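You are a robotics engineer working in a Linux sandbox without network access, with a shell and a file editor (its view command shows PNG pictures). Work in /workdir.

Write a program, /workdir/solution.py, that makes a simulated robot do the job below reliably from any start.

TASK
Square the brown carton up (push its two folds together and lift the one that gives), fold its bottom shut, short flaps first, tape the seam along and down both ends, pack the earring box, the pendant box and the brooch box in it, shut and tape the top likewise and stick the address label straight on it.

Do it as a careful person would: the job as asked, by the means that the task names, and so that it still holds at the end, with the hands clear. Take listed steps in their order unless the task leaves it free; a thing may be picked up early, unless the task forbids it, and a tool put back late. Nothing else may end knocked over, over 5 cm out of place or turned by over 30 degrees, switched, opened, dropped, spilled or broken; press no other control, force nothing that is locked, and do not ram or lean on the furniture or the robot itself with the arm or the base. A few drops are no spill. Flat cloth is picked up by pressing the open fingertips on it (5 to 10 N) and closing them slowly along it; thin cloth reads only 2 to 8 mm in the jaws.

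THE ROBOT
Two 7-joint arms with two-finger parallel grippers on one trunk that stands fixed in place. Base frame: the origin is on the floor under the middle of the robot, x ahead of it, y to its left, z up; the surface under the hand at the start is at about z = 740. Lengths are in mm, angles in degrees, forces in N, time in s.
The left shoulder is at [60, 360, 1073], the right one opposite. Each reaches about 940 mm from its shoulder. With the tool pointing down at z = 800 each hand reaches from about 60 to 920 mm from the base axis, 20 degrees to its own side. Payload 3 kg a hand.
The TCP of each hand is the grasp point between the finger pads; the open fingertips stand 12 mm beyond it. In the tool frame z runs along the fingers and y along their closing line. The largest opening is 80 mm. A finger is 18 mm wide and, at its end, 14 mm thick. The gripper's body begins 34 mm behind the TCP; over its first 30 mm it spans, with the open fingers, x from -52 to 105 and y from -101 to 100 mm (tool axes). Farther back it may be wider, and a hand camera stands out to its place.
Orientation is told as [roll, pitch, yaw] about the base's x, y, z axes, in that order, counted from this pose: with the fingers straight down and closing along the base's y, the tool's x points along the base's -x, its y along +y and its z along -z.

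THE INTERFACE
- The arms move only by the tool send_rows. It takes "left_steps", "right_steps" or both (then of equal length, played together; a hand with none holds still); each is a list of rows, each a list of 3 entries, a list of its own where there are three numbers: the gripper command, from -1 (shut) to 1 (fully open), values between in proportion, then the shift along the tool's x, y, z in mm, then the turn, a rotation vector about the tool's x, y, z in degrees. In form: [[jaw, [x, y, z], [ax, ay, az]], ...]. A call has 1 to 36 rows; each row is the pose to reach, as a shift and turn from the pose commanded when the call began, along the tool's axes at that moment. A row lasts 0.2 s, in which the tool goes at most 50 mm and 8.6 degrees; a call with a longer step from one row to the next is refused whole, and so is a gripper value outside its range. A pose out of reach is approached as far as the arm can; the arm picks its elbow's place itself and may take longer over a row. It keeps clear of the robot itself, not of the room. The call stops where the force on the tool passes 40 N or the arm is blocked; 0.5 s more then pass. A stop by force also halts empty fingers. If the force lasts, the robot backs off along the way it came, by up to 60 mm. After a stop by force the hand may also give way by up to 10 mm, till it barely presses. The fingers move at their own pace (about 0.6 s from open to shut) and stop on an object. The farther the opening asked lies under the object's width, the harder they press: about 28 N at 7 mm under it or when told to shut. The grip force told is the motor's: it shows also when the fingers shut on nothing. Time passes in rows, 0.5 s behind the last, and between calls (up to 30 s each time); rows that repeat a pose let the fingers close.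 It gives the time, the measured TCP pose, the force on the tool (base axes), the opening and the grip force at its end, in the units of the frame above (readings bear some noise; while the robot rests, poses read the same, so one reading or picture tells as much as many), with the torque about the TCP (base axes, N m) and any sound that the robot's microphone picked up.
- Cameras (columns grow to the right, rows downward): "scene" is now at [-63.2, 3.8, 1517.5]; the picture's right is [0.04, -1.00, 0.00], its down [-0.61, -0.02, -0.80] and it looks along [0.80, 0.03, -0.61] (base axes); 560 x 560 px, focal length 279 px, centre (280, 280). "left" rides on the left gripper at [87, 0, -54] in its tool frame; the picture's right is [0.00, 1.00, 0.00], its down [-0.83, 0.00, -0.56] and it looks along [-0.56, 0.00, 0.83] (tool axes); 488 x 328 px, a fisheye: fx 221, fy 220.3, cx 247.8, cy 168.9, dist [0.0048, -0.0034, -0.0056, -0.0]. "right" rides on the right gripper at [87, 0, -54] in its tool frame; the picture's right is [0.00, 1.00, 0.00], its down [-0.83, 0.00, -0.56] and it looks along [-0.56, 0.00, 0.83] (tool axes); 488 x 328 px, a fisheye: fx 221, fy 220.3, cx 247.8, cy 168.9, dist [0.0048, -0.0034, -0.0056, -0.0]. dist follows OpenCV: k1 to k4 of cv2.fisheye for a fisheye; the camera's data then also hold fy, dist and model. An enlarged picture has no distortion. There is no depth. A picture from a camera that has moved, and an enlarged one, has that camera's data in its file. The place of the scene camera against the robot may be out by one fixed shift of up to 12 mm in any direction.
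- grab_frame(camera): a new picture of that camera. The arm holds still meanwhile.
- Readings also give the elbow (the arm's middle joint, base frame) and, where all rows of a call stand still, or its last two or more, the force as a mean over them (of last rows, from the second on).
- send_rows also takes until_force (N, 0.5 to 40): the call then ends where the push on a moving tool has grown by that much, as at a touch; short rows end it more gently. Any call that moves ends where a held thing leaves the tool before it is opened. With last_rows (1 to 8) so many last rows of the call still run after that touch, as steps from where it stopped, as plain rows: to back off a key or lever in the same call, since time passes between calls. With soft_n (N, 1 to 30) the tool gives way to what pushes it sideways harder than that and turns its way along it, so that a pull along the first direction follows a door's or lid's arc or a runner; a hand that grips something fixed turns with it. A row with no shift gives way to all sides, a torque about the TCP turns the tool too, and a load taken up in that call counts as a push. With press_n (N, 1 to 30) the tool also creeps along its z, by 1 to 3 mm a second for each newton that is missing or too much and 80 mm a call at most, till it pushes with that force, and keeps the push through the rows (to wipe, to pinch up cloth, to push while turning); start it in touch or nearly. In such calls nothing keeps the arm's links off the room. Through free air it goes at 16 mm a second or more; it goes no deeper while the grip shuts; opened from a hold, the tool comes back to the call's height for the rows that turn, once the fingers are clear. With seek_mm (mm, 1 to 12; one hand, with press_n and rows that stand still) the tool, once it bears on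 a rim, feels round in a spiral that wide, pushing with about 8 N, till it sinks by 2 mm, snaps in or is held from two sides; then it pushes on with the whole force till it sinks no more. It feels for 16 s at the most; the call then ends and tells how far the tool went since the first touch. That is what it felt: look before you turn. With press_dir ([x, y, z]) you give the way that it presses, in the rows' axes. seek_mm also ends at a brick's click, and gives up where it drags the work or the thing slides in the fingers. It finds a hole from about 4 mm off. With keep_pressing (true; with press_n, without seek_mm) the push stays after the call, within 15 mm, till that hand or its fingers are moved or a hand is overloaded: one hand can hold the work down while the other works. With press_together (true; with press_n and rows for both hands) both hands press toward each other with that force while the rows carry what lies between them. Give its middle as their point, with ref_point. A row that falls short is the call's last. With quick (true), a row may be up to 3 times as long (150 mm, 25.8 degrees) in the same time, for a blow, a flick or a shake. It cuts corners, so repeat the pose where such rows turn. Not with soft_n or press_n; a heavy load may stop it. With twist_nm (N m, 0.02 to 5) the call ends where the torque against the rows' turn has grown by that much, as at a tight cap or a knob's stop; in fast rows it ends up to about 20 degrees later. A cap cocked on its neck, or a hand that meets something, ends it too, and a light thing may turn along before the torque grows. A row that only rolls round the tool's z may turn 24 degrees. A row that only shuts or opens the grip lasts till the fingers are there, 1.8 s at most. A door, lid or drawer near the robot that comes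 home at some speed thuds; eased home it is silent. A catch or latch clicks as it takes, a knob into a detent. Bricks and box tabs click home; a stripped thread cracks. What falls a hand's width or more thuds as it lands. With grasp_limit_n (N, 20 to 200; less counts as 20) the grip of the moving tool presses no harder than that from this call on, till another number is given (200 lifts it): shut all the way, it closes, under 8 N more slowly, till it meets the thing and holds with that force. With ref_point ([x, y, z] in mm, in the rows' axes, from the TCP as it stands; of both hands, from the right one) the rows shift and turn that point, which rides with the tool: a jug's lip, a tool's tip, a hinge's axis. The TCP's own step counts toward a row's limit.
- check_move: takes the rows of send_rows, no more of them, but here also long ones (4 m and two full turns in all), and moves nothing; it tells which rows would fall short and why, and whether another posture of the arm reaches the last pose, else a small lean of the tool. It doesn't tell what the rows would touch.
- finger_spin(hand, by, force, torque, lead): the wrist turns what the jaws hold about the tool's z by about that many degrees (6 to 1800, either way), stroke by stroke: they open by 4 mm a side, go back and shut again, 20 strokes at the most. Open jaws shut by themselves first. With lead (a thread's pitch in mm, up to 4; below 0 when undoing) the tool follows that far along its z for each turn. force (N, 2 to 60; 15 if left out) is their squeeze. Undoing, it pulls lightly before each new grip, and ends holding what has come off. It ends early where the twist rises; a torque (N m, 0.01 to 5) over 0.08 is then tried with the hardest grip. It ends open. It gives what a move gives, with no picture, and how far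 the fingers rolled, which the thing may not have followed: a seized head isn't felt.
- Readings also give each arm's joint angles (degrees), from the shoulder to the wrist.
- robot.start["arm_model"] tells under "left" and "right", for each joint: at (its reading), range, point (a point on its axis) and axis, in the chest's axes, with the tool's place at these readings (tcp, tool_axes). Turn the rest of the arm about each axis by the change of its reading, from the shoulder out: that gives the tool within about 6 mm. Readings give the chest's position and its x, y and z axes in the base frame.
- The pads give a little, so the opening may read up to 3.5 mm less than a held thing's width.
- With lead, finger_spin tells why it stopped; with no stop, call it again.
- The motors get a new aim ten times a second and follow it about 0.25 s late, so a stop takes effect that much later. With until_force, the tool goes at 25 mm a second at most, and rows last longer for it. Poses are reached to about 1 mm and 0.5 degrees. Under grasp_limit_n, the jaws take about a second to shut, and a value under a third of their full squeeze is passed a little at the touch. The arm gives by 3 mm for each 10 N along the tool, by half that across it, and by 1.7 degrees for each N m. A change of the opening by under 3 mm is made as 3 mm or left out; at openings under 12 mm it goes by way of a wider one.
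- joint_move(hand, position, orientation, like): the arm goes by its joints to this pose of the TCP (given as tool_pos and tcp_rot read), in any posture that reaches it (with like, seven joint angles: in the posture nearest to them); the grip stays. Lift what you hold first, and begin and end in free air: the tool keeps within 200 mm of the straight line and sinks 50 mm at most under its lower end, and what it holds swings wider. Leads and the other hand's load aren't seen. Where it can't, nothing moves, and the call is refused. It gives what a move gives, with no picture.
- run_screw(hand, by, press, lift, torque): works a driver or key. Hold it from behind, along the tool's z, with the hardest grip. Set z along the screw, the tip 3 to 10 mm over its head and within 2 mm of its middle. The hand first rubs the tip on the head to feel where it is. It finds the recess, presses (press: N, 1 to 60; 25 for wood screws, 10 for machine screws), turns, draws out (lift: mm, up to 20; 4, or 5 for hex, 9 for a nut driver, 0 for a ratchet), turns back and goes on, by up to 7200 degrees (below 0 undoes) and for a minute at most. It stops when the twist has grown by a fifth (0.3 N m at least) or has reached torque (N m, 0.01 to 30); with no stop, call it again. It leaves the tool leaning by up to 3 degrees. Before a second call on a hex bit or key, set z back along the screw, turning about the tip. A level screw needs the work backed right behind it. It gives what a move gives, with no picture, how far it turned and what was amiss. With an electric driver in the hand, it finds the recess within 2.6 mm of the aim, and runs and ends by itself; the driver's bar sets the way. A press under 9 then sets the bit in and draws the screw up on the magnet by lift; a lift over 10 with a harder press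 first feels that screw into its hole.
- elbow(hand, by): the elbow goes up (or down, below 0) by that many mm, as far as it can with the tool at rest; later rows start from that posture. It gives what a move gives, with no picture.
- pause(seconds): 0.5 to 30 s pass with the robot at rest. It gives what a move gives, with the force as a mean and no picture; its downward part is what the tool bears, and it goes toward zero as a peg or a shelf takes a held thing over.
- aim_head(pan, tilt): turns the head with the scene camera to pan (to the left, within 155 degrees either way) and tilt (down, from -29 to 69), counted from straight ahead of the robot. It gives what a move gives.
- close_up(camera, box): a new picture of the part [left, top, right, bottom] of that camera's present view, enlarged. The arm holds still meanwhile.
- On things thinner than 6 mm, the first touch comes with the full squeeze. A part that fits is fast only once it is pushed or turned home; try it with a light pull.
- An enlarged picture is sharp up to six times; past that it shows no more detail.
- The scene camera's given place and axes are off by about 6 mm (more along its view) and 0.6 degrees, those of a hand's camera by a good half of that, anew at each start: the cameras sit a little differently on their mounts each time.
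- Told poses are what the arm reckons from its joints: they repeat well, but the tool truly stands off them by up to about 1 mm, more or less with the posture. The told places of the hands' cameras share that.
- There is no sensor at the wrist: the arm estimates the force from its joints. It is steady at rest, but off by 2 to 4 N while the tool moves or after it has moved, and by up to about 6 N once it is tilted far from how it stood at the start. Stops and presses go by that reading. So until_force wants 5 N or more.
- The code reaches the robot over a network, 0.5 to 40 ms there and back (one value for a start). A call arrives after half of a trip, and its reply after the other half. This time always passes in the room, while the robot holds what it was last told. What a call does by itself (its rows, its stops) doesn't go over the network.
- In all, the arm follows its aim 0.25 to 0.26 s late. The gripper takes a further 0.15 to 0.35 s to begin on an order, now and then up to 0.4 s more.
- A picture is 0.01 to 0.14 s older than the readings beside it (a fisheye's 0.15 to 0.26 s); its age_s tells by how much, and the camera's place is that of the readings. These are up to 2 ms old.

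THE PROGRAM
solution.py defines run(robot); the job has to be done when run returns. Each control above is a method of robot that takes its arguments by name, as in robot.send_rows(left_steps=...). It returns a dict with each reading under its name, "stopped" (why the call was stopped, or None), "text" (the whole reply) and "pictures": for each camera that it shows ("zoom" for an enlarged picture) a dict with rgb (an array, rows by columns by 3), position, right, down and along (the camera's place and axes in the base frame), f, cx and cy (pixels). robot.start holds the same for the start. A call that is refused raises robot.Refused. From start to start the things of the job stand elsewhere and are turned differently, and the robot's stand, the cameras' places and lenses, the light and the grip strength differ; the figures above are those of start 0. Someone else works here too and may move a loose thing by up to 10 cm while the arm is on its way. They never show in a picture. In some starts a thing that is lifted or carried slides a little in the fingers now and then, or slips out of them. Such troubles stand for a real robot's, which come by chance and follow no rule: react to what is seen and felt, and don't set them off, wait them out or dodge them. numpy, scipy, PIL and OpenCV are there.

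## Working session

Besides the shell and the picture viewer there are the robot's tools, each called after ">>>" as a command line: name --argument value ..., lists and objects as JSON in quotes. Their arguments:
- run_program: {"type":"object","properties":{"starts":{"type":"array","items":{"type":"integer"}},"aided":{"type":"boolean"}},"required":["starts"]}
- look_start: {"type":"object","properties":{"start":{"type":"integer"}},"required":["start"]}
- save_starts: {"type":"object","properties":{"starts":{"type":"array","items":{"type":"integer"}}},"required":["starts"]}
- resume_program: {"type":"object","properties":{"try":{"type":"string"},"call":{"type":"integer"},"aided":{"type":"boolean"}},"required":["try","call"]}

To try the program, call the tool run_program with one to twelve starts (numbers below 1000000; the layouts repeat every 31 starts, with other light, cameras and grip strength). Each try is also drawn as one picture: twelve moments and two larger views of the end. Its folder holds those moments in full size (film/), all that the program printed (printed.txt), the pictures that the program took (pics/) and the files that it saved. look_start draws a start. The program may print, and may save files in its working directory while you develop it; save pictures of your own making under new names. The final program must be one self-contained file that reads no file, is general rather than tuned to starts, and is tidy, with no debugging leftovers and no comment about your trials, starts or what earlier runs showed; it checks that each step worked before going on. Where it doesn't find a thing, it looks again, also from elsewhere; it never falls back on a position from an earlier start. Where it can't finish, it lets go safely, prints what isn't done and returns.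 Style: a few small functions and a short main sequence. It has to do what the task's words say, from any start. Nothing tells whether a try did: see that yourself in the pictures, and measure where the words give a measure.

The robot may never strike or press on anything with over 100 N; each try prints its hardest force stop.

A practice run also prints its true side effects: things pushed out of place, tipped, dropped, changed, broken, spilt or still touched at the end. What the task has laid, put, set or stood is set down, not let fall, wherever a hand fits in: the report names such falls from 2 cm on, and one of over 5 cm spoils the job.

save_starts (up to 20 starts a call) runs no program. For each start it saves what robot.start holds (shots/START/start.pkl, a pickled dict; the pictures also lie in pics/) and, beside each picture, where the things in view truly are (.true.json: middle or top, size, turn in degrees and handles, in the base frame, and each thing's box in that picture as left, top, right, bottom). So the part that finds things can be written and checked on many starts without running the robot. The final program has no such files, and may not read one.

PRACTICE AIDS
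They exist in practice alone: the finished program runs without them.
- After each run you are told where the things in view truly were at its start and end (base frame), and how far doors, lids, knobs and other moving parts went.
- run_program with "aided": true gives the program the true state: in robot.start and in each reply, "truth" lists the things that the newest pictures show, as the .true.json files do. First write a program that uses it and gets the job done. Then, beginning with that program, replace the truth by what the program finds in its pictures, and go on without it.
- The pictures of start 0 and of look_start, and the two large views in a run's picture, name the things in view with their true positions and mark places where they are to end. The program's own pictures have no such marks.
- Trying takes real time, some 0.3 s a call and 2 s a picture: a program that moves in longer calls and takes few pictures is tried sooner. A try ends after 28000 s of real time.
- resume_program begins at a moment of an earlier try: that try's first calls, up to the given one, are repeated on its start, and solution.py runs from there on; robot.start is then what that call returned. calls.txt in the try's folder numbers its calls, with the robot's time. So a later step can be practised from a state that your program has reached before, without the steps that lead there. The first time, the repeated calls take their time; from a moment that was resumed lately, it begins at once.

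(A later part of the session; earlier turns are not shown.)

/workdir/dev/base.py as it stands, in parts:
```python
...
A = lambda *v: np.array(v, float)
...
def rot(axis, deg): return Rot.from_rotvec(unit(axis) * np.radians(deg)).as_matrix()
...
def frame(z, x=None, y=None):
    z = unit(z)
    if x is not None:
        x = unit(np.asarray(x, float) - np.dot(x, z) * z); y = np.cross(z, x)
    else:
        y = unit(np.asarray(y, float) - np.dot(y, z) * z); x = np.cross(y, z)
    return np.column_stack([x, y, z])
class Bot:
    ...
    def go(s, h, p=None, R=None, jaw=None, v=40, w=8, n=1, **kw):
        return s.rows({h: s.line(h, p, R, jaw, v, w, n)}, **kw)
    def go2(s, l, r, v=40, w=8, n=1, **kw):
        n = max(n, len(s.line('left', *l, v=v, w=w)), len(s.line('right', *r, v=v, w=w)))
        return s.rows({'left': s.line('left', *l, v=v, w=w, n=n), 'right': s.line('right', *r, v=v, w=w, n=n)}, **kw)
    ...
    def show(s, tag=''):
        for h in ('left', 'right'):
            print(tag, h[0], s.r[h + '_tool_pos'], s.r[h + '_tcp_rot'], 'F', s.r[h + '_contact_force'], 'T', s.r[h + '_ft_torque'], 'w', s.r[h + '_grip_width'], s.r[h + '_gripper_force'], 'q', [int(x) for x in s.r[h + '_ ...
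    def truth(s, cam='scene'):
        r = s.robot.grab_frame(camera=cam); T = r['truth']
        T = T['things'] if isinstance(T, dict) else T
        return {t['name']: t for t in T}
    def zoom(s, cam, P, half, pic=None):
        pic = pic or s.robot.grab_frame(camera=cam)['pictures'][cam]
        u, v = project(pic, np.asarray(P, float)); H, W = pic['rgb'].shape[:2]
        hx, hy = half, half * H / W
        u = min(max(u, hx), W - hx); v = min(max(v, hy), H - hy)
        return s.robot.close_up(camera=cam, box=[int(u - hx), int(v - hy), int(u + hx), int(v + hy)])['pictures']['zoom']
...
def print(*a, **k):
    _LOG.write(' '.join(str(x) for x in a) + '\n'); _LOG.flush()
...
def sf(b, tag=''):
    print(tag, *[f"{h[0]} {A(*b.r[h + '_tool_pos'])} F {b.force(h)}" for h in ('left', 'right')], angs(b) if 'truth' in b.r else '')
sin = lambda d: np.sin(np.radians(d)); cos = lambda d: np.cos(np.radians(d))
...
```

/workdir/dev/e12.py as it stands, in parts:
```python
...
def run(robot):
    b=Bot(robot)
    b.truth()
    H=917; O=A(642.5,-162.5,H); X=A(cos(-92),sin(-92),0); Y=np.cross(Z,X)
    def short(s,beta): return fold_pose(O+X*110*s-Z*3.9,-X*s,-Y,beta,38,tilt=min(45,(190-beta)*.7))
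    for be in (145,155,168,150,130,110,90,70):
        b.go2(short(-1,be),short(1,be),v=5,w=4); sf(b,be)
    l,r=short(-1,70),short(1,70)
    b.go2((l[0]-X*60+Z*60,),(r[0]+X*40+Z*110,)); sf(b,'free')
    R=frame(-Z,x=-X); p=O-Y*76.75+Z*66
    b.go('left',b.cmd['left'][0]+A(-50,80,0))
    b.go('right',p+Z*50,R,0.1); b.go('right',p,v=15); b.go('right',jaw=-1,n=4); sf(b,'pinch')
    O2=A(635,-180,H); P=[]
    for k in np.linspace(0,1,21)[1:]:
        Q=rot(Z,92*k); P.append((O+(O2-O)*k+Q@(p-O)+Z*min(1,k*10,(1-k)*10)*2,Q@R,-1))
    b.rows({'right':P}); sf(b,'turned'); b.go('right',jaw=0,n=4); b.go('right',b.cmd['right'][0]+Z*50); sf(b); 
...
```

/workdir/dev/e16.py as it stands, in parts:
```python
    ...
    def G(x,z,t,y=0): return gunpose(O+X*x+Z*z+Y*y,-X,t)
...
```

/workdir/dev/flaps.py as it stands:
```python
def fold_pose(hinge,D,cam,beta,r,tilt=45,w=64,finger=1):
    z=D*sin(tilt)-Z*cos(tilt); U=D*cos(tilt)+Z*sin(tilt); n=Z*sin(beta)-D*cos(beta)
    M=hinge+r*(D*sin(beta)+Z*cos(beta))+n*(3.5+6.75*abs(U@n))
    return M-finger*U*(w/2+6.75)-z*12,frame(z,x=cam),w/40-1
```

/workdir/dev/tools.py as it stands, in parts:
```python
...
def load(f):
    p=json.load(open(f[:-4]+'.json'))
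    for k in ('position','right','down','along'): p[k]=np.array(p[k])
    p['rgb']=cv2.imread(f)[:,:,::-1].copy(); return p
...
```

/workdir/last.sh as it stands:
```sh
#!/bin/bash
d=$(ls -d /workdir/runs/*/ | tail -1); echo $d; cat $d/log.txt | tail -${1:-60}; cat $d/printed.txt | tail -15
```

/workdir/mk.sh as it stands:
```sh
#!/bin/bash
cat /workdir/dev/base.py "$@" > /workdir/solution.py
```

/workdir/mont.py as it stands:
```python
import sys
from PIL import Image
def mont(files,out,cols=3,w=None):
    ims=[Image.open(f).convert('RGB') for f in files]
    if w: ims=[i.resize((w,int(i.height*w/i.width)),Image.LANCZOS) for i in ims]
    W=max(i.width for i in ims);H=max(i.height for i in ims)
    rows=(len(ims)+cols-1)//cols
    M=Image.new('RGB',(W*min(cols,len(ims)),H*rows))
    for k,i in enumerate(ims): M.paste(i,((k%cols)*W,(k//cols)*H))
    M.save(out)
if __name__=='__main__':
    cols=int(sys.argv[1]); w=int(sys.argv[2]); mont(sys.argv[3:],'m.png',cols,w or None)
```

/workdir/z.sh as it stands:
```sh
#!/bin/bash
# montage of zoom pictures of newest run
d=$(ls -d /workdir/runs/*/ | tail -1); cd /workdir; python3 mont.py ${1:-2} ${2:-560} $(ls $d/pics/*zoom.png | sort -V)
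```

```bash
cd /workdir && ./last.sh | cut -c1-250 | sed 's/Bb=90 Fb=90 Lb=90//'; ./z.sh 3 400; tail -1 $(ls -d runs/*/ | tail -1)calls.txt
```

```text
/workdir/runs/029_start21/
tilt [ 430.8 -171.6 1082.1] F [0.7 0.2 3.4] T [0.08, -0.52, 0.1] w 22.0 | L [ 0.   0.4 -1.3]  Lw=88 Rb=90 Rw=88 [([633, -255, 866], -2.0, 90)] ['heard: rip, rip'] []
hold [ 430.2 -171.5 1081.8] F [ 1.5 -0.4  2.8] T [-0.02, -0.59, 0.01] w 22.0 | L [-5.1  0.4 22.6]  Lw=88 Rb=90 Rw=88 [([633, -256, 866], -2.0, 90)] [] []
(-112, 9) [ 409.9 -171.  1072.9] F [-0.6 -0.1  1.4] T [-0.04, -0.54, 0.06] w 22.0 | L [-4.6  0.1 22.3]  Lw=88 Rb=90 Rw=88 [([633, -256, 866], -2.0, 90)] [] []
(-120, 8) [ 390.3 -170.3 1060.2] F [-1.   0.8 -3. ] T [0.26, -0.06, -0.04] w 22.0 | L [-4.4  0.1 22.4]  Lw=88 Rb=90 Rw=88 [([633, -256, 866], -2.0, 90)] [] []
(-126, 2) [ 372.8 -170.1 1042.5] F [-0.1  0.5 -1.6] T [-0.14, -0.09, 0.07] w 22.0 | L [-5.   0.4 23. ]  Lw=88 Rb=90 Rw=88 [([633, -256, 866], -2.0, 90)] [] []
(-128, -6) [ 367.  -169.5 1029.6] F [-2.1  0.  -3.2] T [0.05, 0.08, -0.1] w 22.0 | L [-4.6  0.2 22.9]  Lw=88 Rb=90 Rw=88 [([633, -256, 866], -2.0, 90)] [] []
(-127, -14) [ 367.3 -169.9 1021.4] F [-1.3 -0.3 -3.1] T [0.13, 0.2, 0.1] w 22.0 | L [-4.2  0.  22.6]  Lw=88 Rb=90 Rw=88 [([633, -256, 866], -2.0, 90)] [] []
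(-124, -14) [ 369.2 -169.8 1021.5] F [-4.4  0.1 -3.4] T [0.07, 0.56, -0.07] w 22.0 | L [-3.6 -0.5 22.5]  Lw=88 Rb=90 Rw=88 [([633, -256, 866], -2.0, 90)] ['heard: rip'] []
(-121, -14) [ 371.7 -169.6 1021.3] F [-5.6  0.2 -2.7] T [-0.1, 0.78, -0.15] w 22.0 | L [-1.3 -0.9 21.6]  Lw=88 Rb=90 Rw=88 [([635, -256, 866], -2.0, 90)] [] []
(-121, -30) [ 371.8 -169.8 1005.9] F [-7.5 -0.1 -2.8] T [0.06, 0.8, 0.01] w 22.0 | L [-1.4 -0.6 21.5]  Lw=88 Rb=90 Rw=88 [([636, -256, 866], -2.0, 90)] ['heard: rip'] []
(-121, -45) [ 371.7 -169.7  990.4] F [-6.   0.3 -2.5] T [0.05, 0.79, 0.07] w 22.0 | L [-1.2 -0.5 21.3]  Lw=88 Rb=90 Rw=88 [([636, -256, 866], -2.0, 90)] ['heard: rip'] []
(-121, -60) [ 372.2 -169.6  976.1] F [-5.9  0.  -2.2] T [-0.01, 1.01, 0.14] w 22.0 | L [-1.2 -0.4 21.6]  Lw=88 Rb=90 Rw=88 [([636, -256, 866], -2.0, 90)] [] []
 l [672.6, -121.3, 933.2] [0.2, -30.5, -91.7] F [-1.2, -0.4, 21.6] T [-0.36, 0.18, 0.2] w 80.0 0.0 q [12, 46, 29, 82, 8, 39, -66]
 r [372.2, -169.6, 976.1] [89.9, 29.4, -2.0] F [-5.9, 0.0, -2.2] T [-0.01, 1.01, 0.14] w 22.0 43.3 q [-38, -3, 35, 162, 89, 92, -40]
('tilt', 55) [ 386.9 -170.4  992.2] F [-5.7  0.  -4.2] T [0.05, 0.72, -0.27] w 22.0 | L [-1.1 -0.5 21.5]  Lw=88 Rb=90 Rw=88 [([636, -256, 866], -2.0, 90)] [] []
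('tilt', 48) [ 404.1 -170.9 1006.8] F [-4.6  0.4 -3.9] T [-0.03, 0.66, -0.35] w 22.0 | L [-1.3 -0.6 21.3]  Lw=88 Rb=90 Rw=88 [([636, -256, 866], -2.0, 90)] [] []
('tilt', 42) [ 420.  -171.3 1017.4] F [-6.4 -1.1 -1.3] T [0.0, 0.75, -0.27] w 22.0 | L [-0.9 -0.7 21.3]  Lw=88 Rb=90 Rw=88 [([636, -256, 866], -2.0, 90)] ['heard: snap'] []
('tilt', 38) [ 430.2 -171.4 1025. ] F [-9.1 -0.2  2.5] T [-0.2, 0.46, -0.24] w 22.0 | L [ 0.6 -0.9 20.9]  Lw=88 Rb=90 Rw=88 [([637, -256, 866], -2.0, 90)] [] []
('tilt', 34) [ 440.9 -170.9 1031.4] F [-14.   -0.5   6.7] T [-0.32, 0.86, -0.32] w 22.0 | L [ 2.4 -2.1 20.4]  Lw=88 Rb=90 Rw=88 [([639, -255, 866], -1.0, 90)] [] []
('tilt', 30) [ 451.9 -170.7 1037.1] F [-19.2   0.7  13.3] T [-0.28, 0.97, -0.26] w 22.4 | L [ 4.4 -2.  19.9]  Lw=88 Rb=90 Rw=88 [([639, -255, 866], -1.0, 90)] [] []
('away', 15) [ 448.5 -171.6 1035.1] F [-6.2  1.1  1.4] T [-0.03, 0.38, -0.09] w 22.4 | L [ 3.1 -1.4 20.8]  Lw=88 Rb=90 Rw=88 [([639, -255, 866], -1.0, 90)] [] []
('away', 20) [ 445.6 -172.4 1034.5] F [-1.2 -0.3 -1.2] T [-0.24, 0.0, 0.0] w 22.0 | L [ 2.1 -0.7 21.4]  Lw=88 Rb=90 Rw=88 [([639, -255, 866], -1.0, 90)] [] []
('away', 30) [ 435.5 -172.2 1033.6] F [ 0.4  0.2 -2.4] T [-0.1, 0.04, 0.01] w 22.0 | L [ 2.3 -1.4 20.8]  Lw=88 Rb=90 Rw=88 [([639, -255, 866], -1.0, 90)] [] []
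('away', 45) [ 420.2 -171.4 1034. ] F [ 0.6  1.1 -2.7] T [0.03, -0.03, 0.11] w 22.0 | L [ 1.8 -0.7 21.5]  Lw=88 Rb=90 Rw=88 [([639, -255, 866], -1.0, 90)] [] []
('side', 45) [ 400.7 -291.  1038.6] F [ 0.4  1.3 -2.7] T [0.08, 0.05, 0.02] w 22.0 | L [ 2.  -1.  21.2]  Lw=88 Rb=90 Rw=88 [([639, -255, 866], -1.0, 90)] [] []
251 317.4 s close_up
```

View /workdir/m.png

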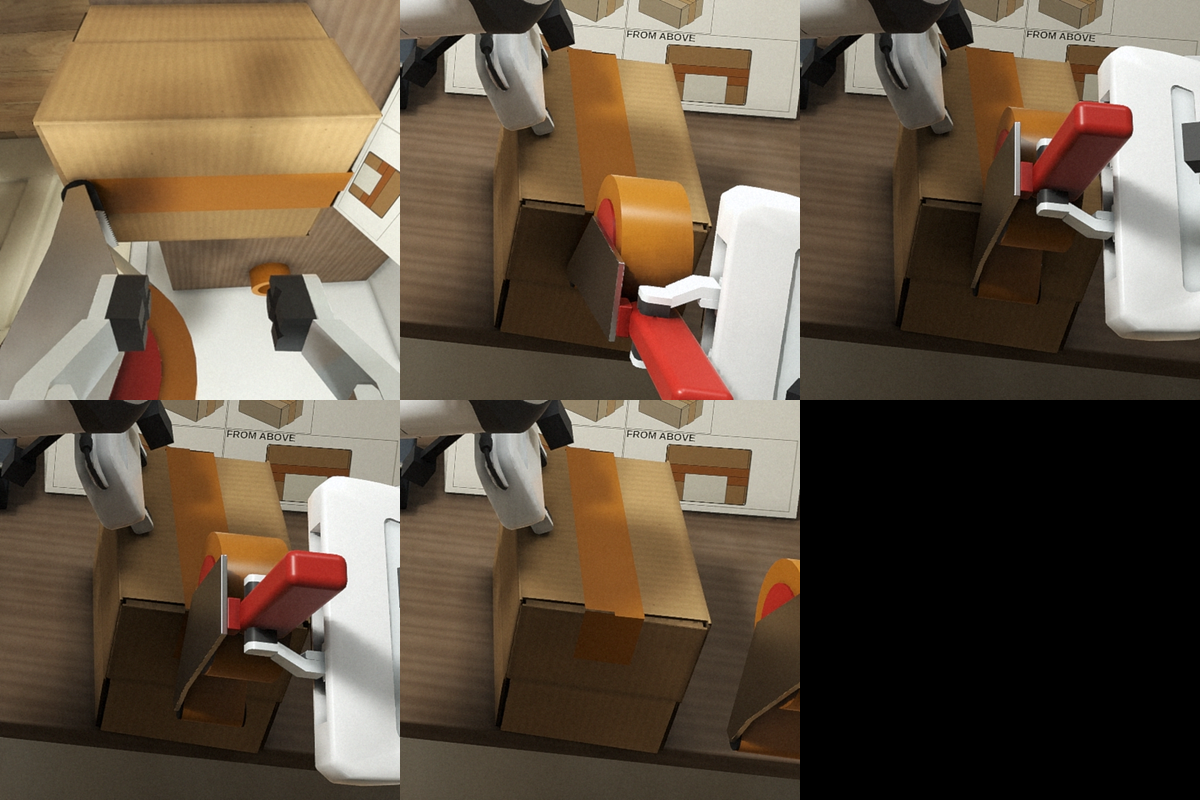

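```bash
cd /workdir
python3 - <<'E'
import json,glob
for s in range(31):
    T={}
    for f in glob.glob(f'shots/{s}/pics/*.true.json'):
        t=json.load(open(f)); t=t['things'] if isinstance(t,dict) else t
        for x in t: T[x['name']]=x
    def g(n):
        x=T.get(n); 
        if not x: return '      -      '
        c=x.get('centre',x.get('top')); return '%4d %4d %4d'%(c[0],c[1],x['yaw'])
    print('%2d'%s,'|'.join(g(n) for n in ('brown carton inside','red tape gun','address label','earring box','pendant box','brooch box')))
E
```

```text
 0  686 -177 -104| 725 -541    8| 804   21  -90| 606   71  -10| 721  157 -142| 675  249  178
 1  670 -168  -64| 766 -484   10| 908  179  -92| 796   85   18| 756  248   52| 674  118  171
 2  624 -177  -97|      -      | 852   97  -94| 690   -5   87| 674  206  101| 812  -20 -153
 3  637 -198  -74|      -      | 879   11  -98| 620   41  161| 681  157  137| 705  -12   13
 4  670 -120  -90|      -      | 840  135  -90| 723  204   68| 587  212  167| 691  111  172
 5  670 -270  -90|      -      | 840  -15  -90| 597  -24  143| 698  119  -50| 749  -40  151
 6  686 -247  -99| 749 -621   10| 840   35  -90| 653  165 -102| 860  -89 -171| 732   80   -1
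 7  670 -220  -90|      -      | 840   35  -90| 597    0  -44| 584  166  -99| 735   62 -167
 8  699 -181  -96|      -      | 869   86  -76| 611   24  179| 630  181   76| 747   81  140
 9  699 -141 -114|      -      | 747  199  -79| 632   47 -144| 631  229 -140| 729   51 -166
10  642 -152  -77|      -      | 894  125 -110| 770  171   -7| 646  234  -28| 732   32 -172
11  624 -181  -97| 755 -617   -1| 772   64  -87| 620   12  -56| 629  164  -16| 713  211  -84
12  670 -155  -79|      -      | 882  154 -108| 784  292 -101| 772  144  150| 685   35  -64
13  670 -120  -90| 749 -521   10| 840  135  -90| 730  163  152| 567  192    3| 584   65  -54
14  642 -186  -65|      -      | 827  145 -107| 678   63    5| 831   13 -101| 623  157 -129
15  629 -148  -82|      -      | 895  163 -112| 674  140 -143| 776  242  165| 786   50 -171
16  628 -308  -87|      -      | 858   -4  -89| 702   27 -179| 624  -46    7| 757 -133 -164
17  646 -154  -94| 777 -512    8| 812  129  -77| 645  122   70| 607  253  -72| 717   11  -74
18  686 -292  -95|      -      | 856   11  -83| 663 -113  -16| 736  106   92| 608   17   22
19  623 -103  -96| 760 -494   13| 801  240  -79| 712  117 -134| 626  237  -95| 585  345 -108
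20  605 -164  -91|      -      | 841  148  -83| 621  175   40| 736  119 -112| 718    1 -144
21  598 -158  -92|      -      | 873   54  -94| 590  136    4| 768   72  -57| 768  191 -169
22  670 -270  -90|      -      | 840  -15  -90| 738   62  -22| 629  -19  -85| 609 -111  -82
23  661 -213  -77|      -      | 838  142  -83| 758   -5  154| 696  188  -93| 877  -12    0
24  661  -99  -88|      -      | 840  135  -90| 574   87 -161| 704   83  175| 719  265   83
25  654 -111  -77| 767 -522    7| 828  275  -69| 682  225   -7| 688  338  -88| 841   82   75
26  670 -169  -94|      -      | 828   80  -65| 612   18  151| 660  134  -44| 713   36  -88
27  646 -191 -103|      -      | 852  137  -72| 601  147 -131| 709  145   38| 700   30  -31
28  635 -159  -84|      -      | 828  102  -75| 618   64 -135| 713   58   -2| 658  216  -20
29  606 -117  -82|      -      | 857  222  -80| 672  292  -49| 829   68   56| 632   69  122
30  670 -170  -90|      -      | 840   85  -90| 615    4  -58| 643  169   24| 782  193 -168
```

```bash
cd /workdir && sed -e 's/(145,155,168,150,130,110,90,70)/(140,149,130,110,90,60)/' -e 's/short(-1,70),short(1,70)/short(-1,60),short(1,60)/' dev/e12.py | sed -n '1,/for be in (0,15/p' > dev/e17.py && echo "    b.zoom('scene',O,70)" >> dev/e17.py && ./mk.sh dev/flaps.py dev/e17.py && head -12 runs/023_start21/log.txt | cut -c1-200; sed -n 110,116p runs/023_start21/calls.txt
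```

```text
145 l [646.2 -44.2 877.8] F [ 0.6 -1.2  1.9] r [ 638.2 -280.9  877.2] F [-0.1  1.4  3.9] Lb=137 Lw=89 Rb=141 Rw=89 [([566, -158, 866], -92.0, 90)]
155 l [645.7 -38.4 877.3] F [-0.3 -3.3  3.2] r [ 637.7 -286.5  877.2] F [1.  2.2 3.4] Lb=147 Lw=89 Rb=150 Rw=89 [([565, -158, 866], -92.0, 90)]
168 l [646.1 -30.6 878. ] F [-0.7 -3.   0.3] r [ 637.5 -294.2  878.4] F [-0.2  3.6  3.9] Lb=160 Lw=89 Rb=163 Rw=89 [([565, -158, 866], -92.0, 90)]
150 l [645.6 -41.  875.8] F [-0.2 -0.8  2.6] r [ 637.6 -284.4  875.3] F [0.9 1.3 2.6] Lb=145 Lw=89 Rb=148 Rw=89 [([565, -159, 866], -92.0, 90)]
130 l [645.8 -51.8 877.2] F [-0.7  0.2  0. ] r [ 638.4 -273.9  877. ] F [0.6 2.2 1.6] Lb=127 Lw=89 Rb=130 Rw=89 [([565, -159, 866], -92.0, 90)]
110 l [645.2 -55.6 888.3] F [-0.9  0.  -0.9] r [ 638.2 -269.5  888.1] F [ 0.  -0.5  1.2] Lb=109 Lw=89 Rb=111 Rw=89 [([565, -159, 866], -92.0, 90)]
90 l [645.2 -54.2 899.5] F [-0.1  0.2 -2.1] r [ 638.1 -270.9  899.6] F [ 1.4 -0.4 -0.8] Lb=92 Lw=89 Rb=93 Rw=89 [([565, -159, 866], -92.0, 90)]
70 l [645.9 -49.9 910.4] F [-1.  -0.1 -1.3] r [ 638.7 -275.6  910.4] F [ 1.2 -0.5  0.1] Lb=84 Lw=89 Rb=86 Rw=89 [([565, -159, 866], -92.0, 90)]
free l [647.1   9.8 970.6] F [ 0.1  1.4 -0.8] r [ 637.  -314.7 1021.3] F [ 0.  -0.5  1. ] Lb=84 Lw=89 Rb=86 Rw=89 [([565, -159, 866], -92.0, 90)]
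pinch l [597.3  89.7 970.9] F [ 1.4  0.5 -0.5] r [ 565.6 -159.6  979.8] F [1.5 0.3 1.1] Lb=84 Lw=89 Rb=86 Rw=89 [([565, -159, 866], -92.0, 90)]
turned l [597.2  89.7 970.9] F [0.8 1.  0. ] r [ 634.8 -257.3  980.1] F [-0.9 -1.8  2.4] Lb=84 Lw=87 Rb=86 Rw=87 [([633, -258, 867], 0.0, 90)]
 l [597.4  89.7 970.8] F [ 0.6  1.6 -0.2] r [ 634.7 -257.3 1030.3] F [-0.4 -0.8  0.7] Lb=84 Lw=87 Rb=86 Rw=87 [([634, -257, 866], 0.0, 90)]
110 158.8 s send_rows
111 159.7 s send_rows
112 160.7 s send_rows
113 161.6 s send_rows
114 161.6 s grab_frame
115 162.9 s send_rows
116 163.9 s send_rows
```

>>> resume_program --try "runs/020_start21" --call 113 --aided true

```text
start 21: the program ran to its end; ended at 203 s after 28 calls; force stops 5, the hardest at 48 N; side effects: carton back bottom is still touched; carton front bottom is still touched; picture: runs/030_start21/film.png
truly, at the start (base frame, mm): brown carton middle [643.0, -160.0, 742.0], turned -92.0 degrees; earring box middle [590.0, 136.0, 755.0], turned 4.0 degrees; brown carton inside top [598.0, -158.0, 818.0], turned -92.0 degrees; pendant box middle [768.0, 72.0, 754.0], turned -57.0 degrees; brooch box middle [768.0, 191.0, 756.0], turned -169.0 degrees; address label middle [873.0, 54.0, 815.0], turned -94.0 degrees; brown carton back bottom flap middle [548.0, -306.0, 751.0], turned to 0.0 degrees (shut 90.0, open 0.0); brown carton back wall middle [637.0, -310.0, 751.0], turned to 178.0 degrees (shut 90.0, open 0.0); brown carton front bottom flap middle [554.0, -156.0, 742.0], turned to 0.0 degrees (shut 90.0, open 0.0); brown carton left bottom flap middle [559.0, -121.0, 748.0], turned to 0.0 degrees (shut 90.0, open 0.0); brown carton left wall middle [644.0, -125.0, 748.0], turned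 to 2.0 degrees (shut 90.0, open 0.0); brown carton back top flap middle [725.0, -313.0, 751.0], turned to 0.0 degrees (shut 90.0, open 0.0); brown carton front top flap middle [731.0, -164.0, 742.0], turned to 0.0 degrees (shut 90.0, open 0.0); brown carton left top flap middle [729.0, -128.0, 748.0], turned to 0.0 degrees (shut 90.0, open 0.0); label feeder middle [899.0, 52.0, 777.0], turned -94.0 degrees
truly, at the end (base frame, mm): brown carton middle [647.0, -257.0, 866.0], turned -4.0 degrees; earring box middle [590.0, 136.0, 755.0], turned 4.0 degrees; brown carton inside top [653.0, -181.0, 911.0], turned -4.0 degrees; pendant box middle [768.0, 72.0, 754.0], turned -57.0 degrees; brooch box middle [768.0, 191.0, 756.0], turned -169.0 degrees; address label middle [873.0, 54.0, 815.0], turned -94.0 degrees; brown carton back bottom flap middle [658.0, -112.0, 954.0], turned to 12.0 degrees (shut 90.0, open 0.0); brown carton front bottom flap middle [648.0, -250.0, 955.0], turned to 11.5 degrees (shut 90.0, open 0.0); brown carton back wall middle [659.0, -104.0, 866.0], turned to 90.1 degrees (shut 90.0, open 0.0); brown carton right bottom flap middle [727.0, -186.0, 922.0], turned to 77.1 degrees (shut 90.0, open 0.0); brown carton left bottom flap middle [578.0, -175.0, 922.0], turned to 76.5 degrees (shut 90.0, open 0.0); brown carton right wall middle [764.0, -189.0, 866.0], turned to 89.9 degrees (shut 90.0, open 0.0); brown carton back top flap middle [659.0, -104.0, 778.0], turned to -0.4 degrees (shut 90.0, open 0.0); brown carton front top flap middle [647.0, -256.0, 778.0], turned to 1.3 degrees (shut 90.0, open 0.0); brown carton left wall middle [541.0, -172.0, 866.0], turned to 89.9 degrees (shut 90.0, open 0.0); brown carton right top flap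 middle [764.0, -189.0, 781.0], turned to -0.0 degrees (shut 90.0, open 0.0)
truly, parts that move: brown carton back bottom flap turns from 90 (shut) to 0 (open) degrees: 0 at the start, 0 to 12 on the way, 12 at the end; brown carton back wall turns from 90 (shut) to 0 (open) degrees: 178 at the start, 90.1 to 178 on the way, 90.1 at the end; brown carton front bottom flap turns from 90 (shut) to 0 (open) degrees: 0 at the start, 0 to 11.5 on the way, 11.5 at the end; brown carton left bottom flap turns from 90 (shut) to 0 (open) degrees: 0 at the start, 0 to 142.1 on the way, 76.5 at the end; brown carton left wall turns from 90 (shut) to 0 (open) degrees: 2 at the start, 2 to 89.9 on the way, 89.9 at the end; brown carton back top flap turns from 90 (shut) to 0 (open) degrees: 0 at the start, -0.4 to 0 on the way, -0.4 at the end; brown carton front top flap turns from 90 (shut) to 0 (open) degrees: 0 at the start, 0 to 1.4 on the way, 1.3 at the end; brown carton left top flap turns from 90 (shut) to 0 (open) degrees: 0 at the start, 0 to 0 on the way, 0 at the end
```

```bash
cd /workdir && ./last.sh | cut -c1-220
```

```text
/workdir/runs/030_start21/
140 l [645.9 -46.8 877.7] F [0.  0.1 3.3] r [ 638.3 -278.6  878. ] F [0.5 1.1 4.7] Lb=133 Lw=89 Rb=136 Rw=89 [([566, -158, 866], -92.0, 90)]
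149 l [645.9 -41.8 877.2] F [-0.7 -1.6  3.4] r [ 637.8 -283.1  876.9] F [1.  1.8 3.1] Lb=142 Lw=89 Rb=145 Rw=89 [([566, -158, 866], -92.0, 90)]
130 l [645.  -51.9 877.5] F [ 0.7 -0.8  0.5] r [ 638.  -272.8  877.4] F [-1.3  2.9  3.5] Lb=126 Lw=89 Rb=128 Rw=89 [([565, -159, 866], -92.0, 90)]
110 l [645.1 -55.8 888. ] F [-0.2 -0.8  0.7] r [ 638.4 -269.1  888.1] F [0.8 1.6 3.2] Lb=109 Lw=88 Rb=110 Rw=88 [([565, -159, 866], -92.0, 90)]
90 l [645.6 -54.6 899.8] F [ 0.5 -0.1 -1.3] r [ 638.4 -271.3  899.5] F [1.2 0.6 1.8] Lb=91 Lw=88 Rb=93 Rw=88 [([566, -159, 866], -92.0, 90)]
60 l [646.  -46.8 915.6] F [-0.7  1.5 -1.5] r [ 638.2 -278.8  915.1] F [ 0.4 -0.8  0.6] Lb=74 Lw=88 Rb=76 Rw=88 [([566, -159, 866], -92.0, 90)]
free l [646.9  13.6 974.7] F [ 0.2  0.1 -1.1] r [ 636.6 -318.2 1025.6] F [ 0.9  0.  -0.8] Lb=74 Lw=88 Rb=76 Rw=88 [([566, -159, 866], -92.0, 90)]
pinch l [597.4  92.7 976.3] F [-0.7  0.5 -0.5] r [ 565.9 -159.4  979.8] F [0.5 0.  1.3] Lb=74 Lw=88 Rb=76 Rw=88 [([566, -159, 866], -92.0, 90)]
turned l [597.3  92.7 976.4] F [-0.4  0.1 -0.7] r [ 635.1 -257.3  980.7] F [-0.4 -0.5  2.8] Lb=74 Lw=87 Rb=76 Rw=87 [([634, -258, 867], 0.0, 90)]
 l [597.6  92.7 976.2] F [-0.2  0.5 -0.5] r [ 635.  -257.3 1030.8] F [-0.3  0.   0.2] Lb=74 Lw=87 Rb=76 Rw=87 [([633, -258, 866], 0.0, 90)]
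 l [664.1, -43.5, 930.9] [-47.6, 0.0, 0.2] F [-0.2, 1.7, 0.5] T [-0.37, -0.41, -0.02] w 70.4 0.1 q [1, 38, 31, 99, 46, 33, -12]
 r [664.8, -316.3, 930.2] [-48.0, 0.0, -180.0] F [0.1, -0.6, 1.0] T [-0.11, -0.19, 0.02] w 70.0 0.1 q [-44, 32, 41, 111, 33, 55, -209]
0 l [664.4 -59.5 936.3] F [ 0.3  2.  -1.3] r [ 665.3 -300.4  936.1] F [-0.2 -0.8  1.7] Lb=74 Lw=87 Rb=76 Rw=87 [([634, -257, 866], 0.0, 90)]
15 l [665.8 -69.2 936.5] F [ 0.4  8.9 -0.4] r [ 665.2 -291.5  936.5] F [ 0.1 -8.6  0.8] Bb=11 Fb=9 Lb=75 Lw=89 Rb=76 Rw=89 [([634, -255, 867], -3.0, 90)]
30 l [669.9 -72.9 934.9] F [-1.9 25.9  2.6] r [ 667.1 -288.5  935.1] F [  1.9 -25.7   4.6] Bb=11 Fb=10 Lb=75 Lw=89 Rb=76 Rw=89 [([636, -255, 866], -4.0, 90)]
STOP stopped in row 3 (left hand): the force on the tool passed its limit at 42 N (the readings
45 l [673.5 -71.5 933.9] F [0.  9.1 0.2] r [ 669.3 -290.9  934.3] F [ 1.1 -8.1  2.1] Bb=11 Fb=10 Lb=75 Lw=89 Rb=76 Rw=89 [([639, -256, 866], -4.0, 90)]
STOP stopped in row 6 (left hand): the force on the tool passed its limit at 46 N (the readings
60 l [676.6 -73.1 933.4] F [-1.5  8.7  0.2] r [ 671.3 -291.3  933.6] F [ 0.6 -9.8  2.1] Bb=11 Fb=10 Lb=75 Lw=89 Rb=76 Rw=89 [([641, -257, 866], -4.0, 90)]
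STOP stopped in row 6 (left hand): the force on the tool passed its limit at 48 N (the readings
75 l [678.2 -74.8 932.8] F [-1.2  7.8  1.8] r [ 673.4 -291.5  932.5] F [-0.4 -6.6  2. ] Bb=11 Fb=11 Lb=76 Lw=89 Rb=77 Rw=89 [([643, -258, 866], -4.0, 90)]
STOP stopped in row 6 (right hand): the force on the tool passed its limit at 43 N (the reading
90 l [680.7 -74.9 932.1] F [-0.6  9.5  1.7] r [ 675.4 -290.5  931.7] F [-1.1 -7.5  5.1] Bb=11 Fb=11 Lb=76 Lw=89 Rb=77 Rw=89 [([645, -257, 866], -4.0, 90)]
STOP stopped in row 5 (right hand): the force on the tool passed its limit at 45 N (the reading
98 l [682.7 -75.4 931.3] F [0.  8.8 0.4] r [ 676.9 -290.2  930.9] F [-0.9 -7.   5.1] Bb=12 Fb=11 Lb=76 Lw=89 Rb=77 Rw=89 [([647, -257, 866], -4.0, 90)]
```

```bash
cd /workdir
sed -n 126,131p runs/030_start21/calls.txt; cat > dev/e18.py <<'E'
def run(robot):
    b=Bot(robot); b.truth()
    H=917; O=A(635,-180,H); X=A(1,0,0); Y=A(0,1,0)
    def lg(s,beta,x,r=52,f=1): return fold_pose(O+Y*75*s+X*x,-Y*s,-X,beta,r,tilt=48,w=70,finger=f)
    RP=frame(Y*sin(25)-Z*cos(25),x=Y)
    def press(h): return O+Z*h-RP@A(-9,0,12)-Y*5,RP,1
    b.go('right',b.cmd['right'][0]+Z*20,rot(Z,-80)@b.cmd['right'][1])
    l=lg(1,-20,-60)
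    b.go2((l[0]+Y*40+Z*40,)+l[1:],press(110)); b.show()
    b.go('right',*press(30)); b.go2(l,press(-4),v=8); sf(b,'press'); b.show()
    b.zoom('scene',O,70)
    for be in (0,15,30,45,55): b.go('left',*lg(1,be,-60),v=6); sf(b,be)
    b.zoom('scene',O,70)
    b.go('right',*press(20),v=10); sf(b); b.go('right',press(110)[0]-Y*30); sf(b)
    r=lg(-1,-20,40,60)
    b.go('right',r[0]-Y*40+Z*90,frame(-Z,x=-X)); 
    for be in (70,80,90,99): b.go('left',*lg(1,be,-60),v=6); sf(b,be)
    b.go('right',r[0]-Y*20+Z*30,*r[1:]); b.go('right',*r,v=15); b.show()
    for be in (0,15,30,45,60,75,90,95): b.go('right',*lg(-1,be,40,60),v=6); sf(b,be)
    b.zoom('scene',O,70)
    for be in (75,55,35): b.go2(lg(1,be,-60),lg(-1,be,40,60),v=10); sf(b,be)
    b.go2((b.cmd['left'][0]+Z*50+Y*30,),(b.cmd['right'][0]+Z*50-Y*130,)); sf(b,'free')
    RV=frame(-Z,x=-X); hp=O-X*80+Z*15.5
    b.go('left',hp+Z*80,RV,0.3); sf(b)
    for z in (50,40,30,20,10,0,-6,-10): b.go('left',hp+Z*z,v=8); sf(b,z)
    b.zoom('scene',O,70)
E
./mk.sh dev/flaps.py dev/e18.py
```

```text
126 181.7 s send_rows
127 183.5 s send_rows
128 184.4 s send_rows
129 187.3 s send_rows
130 190.7 s send_rows
131 191.8 s send_rows
```

>>> resume_program --try "runs/030_start21" --call 128 --aided true

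```text
start 21: the program ran to its end; ended at 241 s after 48 calls; force stops 13, the hardest at 52 N; side effects: carton back bottom is still touched; picture: runs/031_start21/film.png
truly, at the start (base frame, mm): brown carton middle [643.0, -160.0, 742.0], turned -92.0 degrees; earring box middle [590.0, 136.0, 755.0], turned 4.0 degrees; brown carton inside top [598.0, -158.0, 818.0], turned -92.0 degrees; pendant box middle [768.0, 72.0, 754.0], turned -57.0 degrees; brooch box middle [768.0, 191.0, 756.0], turned -169.0 degrees; address label middle [873.0, 54.0, 815.0], turned -94.0 degrees; brown carton back bottom flap middle [548.0, -306.0, 751.0], turned to 0.0 degrees (shut 90.0, open 0.0); brown carton back wall middle [637.0, -310.0, 751.0], turned to 178.0 degrees (shut 90.0, open 0.0); brown carton front bottom flap middle [554.0, -156.0, 742.0], turned to 0.0 degrees (shut 90.0, open 0.0); brown carton left bottom flap middle [559.0, -121.0, 748.0], turned to 0.0 degrees (shut 90.0, open 0.0); brown carton left wall middle [644.0, -125.0, 748.0], turned to 2.0 degrees (shut 90.0, open 0.0); brown carton back top flap middle [725.0, -313.0, 751.0], turned to 0.0 degrees (shut 90.0, open 0.0); brown carton front top flap middle [731.0, -164.0, 742.0], turned to 0.0 degrees (shut 90.0, open 0.0); brown carton left top flap middle [729.0, -128.0, 748.0], turned to 0.0 degrees (shut 90.0, open 0.0); label feeder middle [899.0, 52.0, 777.0], turned -94.0 degrees
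truly, at the end (base frame, mm): brown carton middle [685.0, -274.0, 866.0], turned 28.0 degrees; earring box middle [590.0, 136.0, 755.0], turned 4.0 degrees; brown carton inside top [648.0, -206.0, 910.0], turned 28.0 degrees; pendant box middle [768.0, 72.0, 754.0], turned -57.0 degrees; brooch box middle [768.0, 191.0, 756.0], turned -169.0 degrees; address label middle [873.0, 54.0, 815.0], turned -94.0 degrees; brown carton back bottom flap middle [618.0, -135.0, 954.0], turned to 0.4 degrees (shut 90.0, open 0.0); brown carton left bottom flap middle [585.0, -241.0, 922.0], turned to 74.6 degrees (shut 90.0, open 0.0); brown carton front bottom flap middle [684.0, -274.0, 955.0], turned to -0.6 degrees (shut 90.0, open 0.0); brown carton left wall middle [553.0, -258.0, 866.0], turned to 87.4 degrees (shut 90.0, open 0.0); brown carton back wall middle [618.0, -136.0, 865.0], turned to 92.6 degrees (shut 90.0, open 0.0); brown carton right bottom flap middle [716.0, -168.0, 921.0], turned to 76.6 degrees (shut 90.0, open 0.0); brown carton left top flap middle [552.0, -259.0, 781.0], turned to -0.9 degrees (shut 90.0, open 0.0); brown carton back top flap middle [614.0, -129.0, 777.0], turned to -13.8 degrees (shut 90.0, open 0.0); brown carton right wall middle [750.0, -152.0, 866.0], turned to 87.4 degrees (shut 90.0, open 0.0); brown carton front top flap middle [684.0, -273.0, 778.0], turned to 4.2 degrees (shut 90.0, open 0.0)
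truly, parts that move: brown carton back bottom flap turns from 90 (shut) to 0 (open) degrees: 0 at the start, -1.1 to 6.8 on the way, 0.4 at the end; brown carton back wall turns from 90 (shut) to 0 (open) degrees: 178 at the start, 89.9 to 178 on the way, 92.6 at the end; brown carton front bottom flap turns from 90 (shut) to 0 (open) degrees: 0 at the start, -2.8 to 12.9 on the way, -0.6 at the end; brown carton left bottom flap turns from 90 (shut) to 0 (open) degrees: 0 at the start, 0 to 142.1 on the way, 74.6 at the end; brown carton left wall turns from 90 (shut) to 0 (open) degrees: 2 at the start, 2 to 90.1 on the way, 87.4 at the end; brown carton back top flap turns from 90 (shut) to 0 (open) degrees: 0 at the start, -13.8 to 3.9 on the way, -13.8 at the end; brown carton front top flap turns from 90 (shut) to 0 (open) degrees: 0 at the start, -5.5 to 8 on the way, 4.2 at the end; brown carton left top flap turns from 90 (shut) to 0 (open) degrees: 0 at the start, -0.9 to 0 on the way, -0.9 at the end
```

```bash
cd /workdir && ./last.sh | cut -c1-220; ./z.sh 3 400
```

```text
/workdir/runs/031_start21/
 l [574.6, -1.4, 979.6] [-47.9, -0.1, 0.0] F [-0.4, 1.2, -0.1] T [-0.34, -0.31, -0.03] w 70.4 0.0 q [-6, 18, 37, 120, 60, 35, -20]
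 r [634.8, -180.8, 1042.0] [-0.1, 24.9, -89.7] F [-0.1, -0.8, 1.5] T [-0.05, -0.11, -0.07] w 80.0 0.1 q [-2, 9, 14, 114, 27, 55, 86]
press l [575.2 -41.5 939.3] F [-0.3  1.5  0.2] r [ 635.  -181.1  927.8] F [1.1 1.9 3.3] Fb=-2 Ft=1 Lb=92 Lw=87 Rb=92 Rw=87 [([633, -260, 866], 0.0, 89)]
 l [575.2, -41.5, 939.3] [-47.9, -0.1, -0.1] F [-0.3, 1.5, 0.2] T [-0.42, -0.4, 0.06] w 70.4 0.0 q [-1, 26, 37, 116, 60, 28, -21]
 r [635.0, -181.1, 927.8] [-0.1, 25.0, -89.7] F [1.1, 1.9, 3.3] T [-0.24, -0.04, 0.14] w 80.0 0.2 q [-1, 19, 14, 118, 30, 41, 79]
0 l [574.9 -60.1 945.7] F [ 0.8  1.  -0.8] r [ 635.  -181.2  927.6] F [0.7 1.9 3. ] Fb=-2 Ft=1 Lb=93 Lw=87 Rb=93 Rw=87 [([633, -261, 866], 0.0, 90)]
15 l [574.4 -74.3 945.5] F [0.4 3.1 0.1] r [ 635.  -182.1  927.9] F [ 0.  -1.2  2.9] Bb=5 Ft=2 Lb=93 Lw=87 Rb=93 Rw=87 [([635, -265, 866], 1.0, 90)]
30 l [575.  -89.3 943.1] F [0.5 3.5 1.2] r [ 634.9 -181.5  927.8] F [ 0.7 -0.8  2.6] Bb=5 Ft=2 Lb=92 Lw=87 Rb=92 Rw=87 [([643, -277, 866], 4.0, 90)]
45 l [ 574.9 -101.3  934.5] F [0.7 3.4 2.7] r [ 634.8 -181.4  927.9] F [ 1.1 -0.9  3.2] Bb=6 Ft=2 Lb=92 Lw=87 Rb=92 Rw=87 [([650, -286, 866], 7.0, 90)]
55 l [ 575.2 -107.3  928.8] F [-0.3  2.7  3.3] r [ 634.8 -181.6  927.8] F [ 1.1 -0.6  3.2] Bb=4 Ft=2 Lb=92 Lw=87 Rb=92 Rw=87 [([655, -292, 866], 9.0, 90)]
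 l [ 574.6 -107.8  927.7] F [-0.6  0.  -0.2] r [ 633.9 -181.1  951.3] F [-1.1 -1.2  1.1] Bb=1 Ft=2 Lb=74 Lw=87 Rb=87 Rw=87 [([657, -294, 866], 10.0, 90)]
 l [ 574.9 -107.7  927.8] F [-0.3  0.4  0.1] r [ 634.9 -211.6 1041.5] F [ 0.2  1.  -0.5] Ft=1 Lb=74 Lw=87 Rb=87 Rw=87 [([657, -294, 866], 10.0, 90)]
70 l [ 574.8 -114.4  918.3] F [0.7 0.5 0.2] r [ 675.5 -360.6 1036.4] F [-0.3 -0.2  0.7] Ft=1 Lb=74 Lw=87 Rb=87 Rw=87 [([660, -299, 866], 11.0, 90)]
80 l [ 574.8 -117.8  910.8] F [0.8 1.5 0.3] r [ 675.5 -360.5 1036.4] F [-0.4 -0.2  0.7] Ft=1 Lb=74 Lw=87 Rb=87 Rw=87 [([661, -302, 866], 12.0, 90)]
90 l [ 575.3 -119.8  902.2] F [-0.1  1.2  0.6] r [ 675.5 -360.6 1036.4] F [-0.4 -0.2  0.7] Ft=1 Lb=74 Lw=87 Rb=87 Rw=87 [([662, -304, 866], 12.0, 90)]
99 l [ 574.6 -120.4  894.7] F [ 0.3 -0.4  0.9] r [ 675.5 -360.6 1036.4] F [-0.4 -0.2  0.7] Ft=1 Lb=74 Lw=87 Rb=87 Rw=87 [([663, -305, 866], 12.0, 90)]
 l [573.3, -119.9, 895.4] [-48.1, -0.3, -0.3] F [-3.2, 4.7, -0.3] T [-0.45, -0.47, -0.29] w 70.0 0.1 q [7, 39, 36, 106, 56, 20, -19]
 r [676.8, -324.7, 959.6] [50.1, -0.6, 0.5] F [-2.9, -6.7, 27.7] T [1.21, 0.13, 0.09] w 72.0 8.1 q [-27, 27, 21, 106, 44, 65, -34]
0 l [ 573.6 -115.4  894.9] F [-9.2 17.5  0.7] r [ 680.4 -310.9  958.8] F [ 10.2 -17.3   7.8] Bb=4 Fb=12 Lb=75 Lw=90 Rb=77 Rw=90 [([670, -292, 873], 14.0, 92)]
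15 l [ 572.6 -112.9  894.6] F [-15.3  24.9   0.5] r [ 683.3 -298.8  961.3] F [ 19.2 -23.1  13.8] Bb=6 Fb=12 Lb=75 Lw=90 Rb=77 Rw=90 [([676, -284, 876], 18.0, 94)]
STOP stopped in row 3 (right hand): the force on the tool passed its limit at 42 N (the reading
30 l [ 570.4 -109.8  893.9] F [-5.9  5.9 -2.3] r [ 686.9 -297.6  963.6] F [ 5.  -5.2  3.6] Bb=2 Fb=11 Lb=75 Lw=90 Rb=77 Rw=90 [([682, -281, 878], 21.0, 94)]
STOP stopped in row 8 (right hand): the force on the tool passed its limit at 44 N (the reading
45 l [ 566.3 -102.7  893.4] F [-7.   8.2  2.9] r [ 690.2 -283.5  957.1] F [ 8.3 -4.5  2.4] Bb=2 Bt=1 Fb=12 Lb=76 Lw=90 Rb=77 Rw=89 [([686, -262, 871], 25.0, 92)]
STOP stopped in row 7 (right hand): the force on the tool passed its limit at 41 N (the reading
60 l [563.7 -96.5 892.6] F [-4.7  5.1  1.7] r [ 690.1 -275.8  953.6] F [ 7.  -6.   4.7] Bb=1 Bt=3 Fb=12 Lb=76 Lw=89 Rb=76 Rw=89 [([685, -252, 869], 27.0, 91)]
STOP stopped in row 8 (right hand): the force on the tool passed its limit at 43 N (the reading
75 l [560.7 -90.9 891.8] F [-6.5  5.3  2.1] r [ 688.7 -268.   945.9] F [ 6.3 -4.   3.8] Bb=1 Bt=3 Fb=12 Lb=77 Lw=89 Rb=76 Rw=89 [([683, -244, 869], 28.0, 91)]
STOP stopped in row 8 (right hand): the force on the tool passed its limit at 43 N (the reading
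90 l [557.  -85.7 890.9] F [-7.1  5.   2. ] r [ 688.3 -263.2  932.9] F [ 6.8 -3.8  2.9] Bb=2 Bt=3 Fb=10 Lb=77 Lw=89 Rb=76 Rw=89 [([680, -235, 868], 30.0, 91)]
STOP stopped in row 8 (right hand): the force on the tool passed its limit at 42 N (the reading
95 l [554.  -80.4 890.4] F [-6.5  6.5  2.3] r [ 688.2 -257.8  922.1] F [ 8.2 -5.3  3.9] Bb=2 Fb=7 Lb=77 Lw=88 Rb=76 Rw=88 [([678, -226, 867], 32.0, 90)]
FAR left [-25.9  44.4  -9.6] ['left_grip_width: 68.8', 'left_gripper_force: 0.0', 'right_grip_width: 69.6', 'right_gripper_force: 0.1', 'stops so far: 11, the hardest at 53 N']
75 l [549.1 -72.1 904.8] F [-17.3  15.8  -7.1] r [ 680.5 -246.3  922.6] F [ 20.7 -17.7  12.8] Bb=3 Fb=12 Ft=-5 Lb=77 Lw=89 Rb=76 Rw=89 [([668, -211, 866], 31.0, 85)]
FAR left [-23.2  45.   -8.6] ['left_grip_width: 69.6', 'left_gripper_force: 0.1', 'right_grip_width: 69.2', 'right_gripper_force: 0.1', 'stops so far: 11, the hardest at 53 N']
55 l [551.8 -62.9 919.3] F [-10.7  12.1  -3.1] r [ 676.3 -250.2  932.9] F [ 12.4 -10.9   1.8] Bb=3 Fb=12 Lb=78 Lw=89 Rb=76 Rw=89 [([660, -211, 876], 26.0, 83)]
FAR left [-19.7  43.4  -9.3] ['left_grip_width: 70.4', 'left_gripper_force: 0.1', 'right_grip_width: 69.6', 'right_gripper_force: 0.1', 'stops so far: 11, the hardest at 53 N']
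35 l [555.3 -51.  929.8] F [-2.   2.5 -2.6] r [ 672.9 -258.7  944.8] F [ 2.3 -1.   0.7] Bb=2 Fb=3 Lb=77 Lw=88 Rb=76 Rw=88 [([651, -213, 887], 21.0, 84)]
FAR left [-19.4  48.  -11.5] ['left_grip_width: 70.4', 'left_gripper_force: 0.0', 'right_grip_width: 70.0', 'right_gripper_force: 0.1', 'stops so far: 11, the hardest at 53 N']
free l [555.6 -16.4 977.6] F [ 0.5  0.6 -1.7] r [ 673.4 -387.2  996.6] F [-0.2  0.6  0.2] Lb=74 Lw=87 Rb=76 Rw=87 [([637, -222, 866], 18.0, 90)]
FAR left [-32.4  52.3  -2.7] ['left_grip_width: 52.4', 'left_gripper_force: 0.1', 'right_grip_width: 70.0', 'right_gripper_force: 0.1', 'stops so far: 11, the hardest at 53 N']
 l [ 522.6 -127.7 1009.8] F [-0.5  0.6 -0.4] r [ 673.9 -387.9  996.5] F [0.5 0.  0.8] Lb=74 Lw=87 Rb=76 Rw=87 [([638, -225, 866], 20.0, 90)]
FAR left [-30.3  45.7  22.9] ['left_grip_width: 51.6', 'left_gripper_force: 0.0', 'right_grip_width: 70.0', 'right_gripper_force: 0.0', 'stops so far: 11, the hardest at 53 N']
50 l [ 524.7 -134.3 1005.4] F [-5.6 -1.  37.8] r [ 673.2 -387.8  997.2] F [0.5 0.3 1. ] Bb=6 Lb=74 Lw=88 Rb=76 Rw=88 [([640, -225, 867], 20.0, 90)]
STOP stopped in row 2 (left hand): the force on the tool passed its limit at 46 N (the readings
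40 l [ 525.8 -134.6 1006.2] F [-3.3 -0.2  4.3] r [ 673.9 -388.   996.8] F [0.5 0.5 0.6] Lb=74 Lw=89 Rb=76 Rw=89 [([647, -230, 866], 22.0, 90)]
STOP stopped in row 8 (left hand): the force on the tool passed its limit at 44 N (the readings
30 l [ 543.6 -170.9 1004.6] F [-0.9  1.4  6. ] r [ 673.8 -388.   996.9] F [0.7 0.  0.6] Bb=5 Bt=-9 Ft=8 Lb=74 Lw=88 Rb=76 Rw=88 [([667, -255, 866], 25.0, 90)]
STOP stopped in row 5 (left hand): the force on the tool passed its limit at 48 N (the readings
20 l [ 548.  -180.4 1004. ] F [-0.7  0.2  8.1] r [ 673.8 -388.   996.9] F [ 1.4 -0.1  1.5] Bb=1 Bt=-12 Ft=4 Lb=74 Lw=88 Rb=76 Rw=88 [([678, -265, 866], 27.0, 90)]
STOP stopped in row 5 (left hand): the force on the tool passed its limit at 46 N (the readings
10 l [ 550.1 -185.  1003.8] F [-2.2  0.3  7.2] r [ 673.8 -388.   997. ] F [ 1.8 -0.6  1.3] Bt=-12 Ft=3 Lb=74 Lw=87 Rb=76 Rw=87 [([683, -270, 866], 29.0, 90)]
STOP stopped in row 5 (left hand): the force on the tool passed its limit at 52 N (the readings
0 l [ 551.3 -186.8 1003.1] F [-2.4  0.3  7.6] r [ 673.8 -388.   997. ] F [ 0.9 -1.   1.6] Bt=-13 Ft=3 Lb=74 Lw=87 Rb=76 Rw=87 [([685, -272, 866], 29.0, 91)]
STOP stopped in row 5 (left hand): the force on the tool passed its limit at 49 N (the readings
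-6 l [ 552.  -188.6 1003.1] F [-0.7  0.3  6.8] r [ 673.9 -387.9  997. ] F [ 0.8 -0.3  1.2] Bt=-12 Ft=4 Lb=74 Lw=87 Rb=76 Rw=87 [([684, -273, 866], 28.0, 91)]
STOP stopped in row 5 (left hand): the force on the tool passed its limit at 47 N (the readings
-10 l [ 552.3 -189.6 1002.2] F [-1.1  0.   5.4] r [ 673.8 -387.9  996.9] F [ 0.6 -0.5  0.8] Bt=-13 Ft=4 Lb=74 Lw=87 Rb=76 Rw=87 [([685, -274, 866], 28.0, 91)]
```

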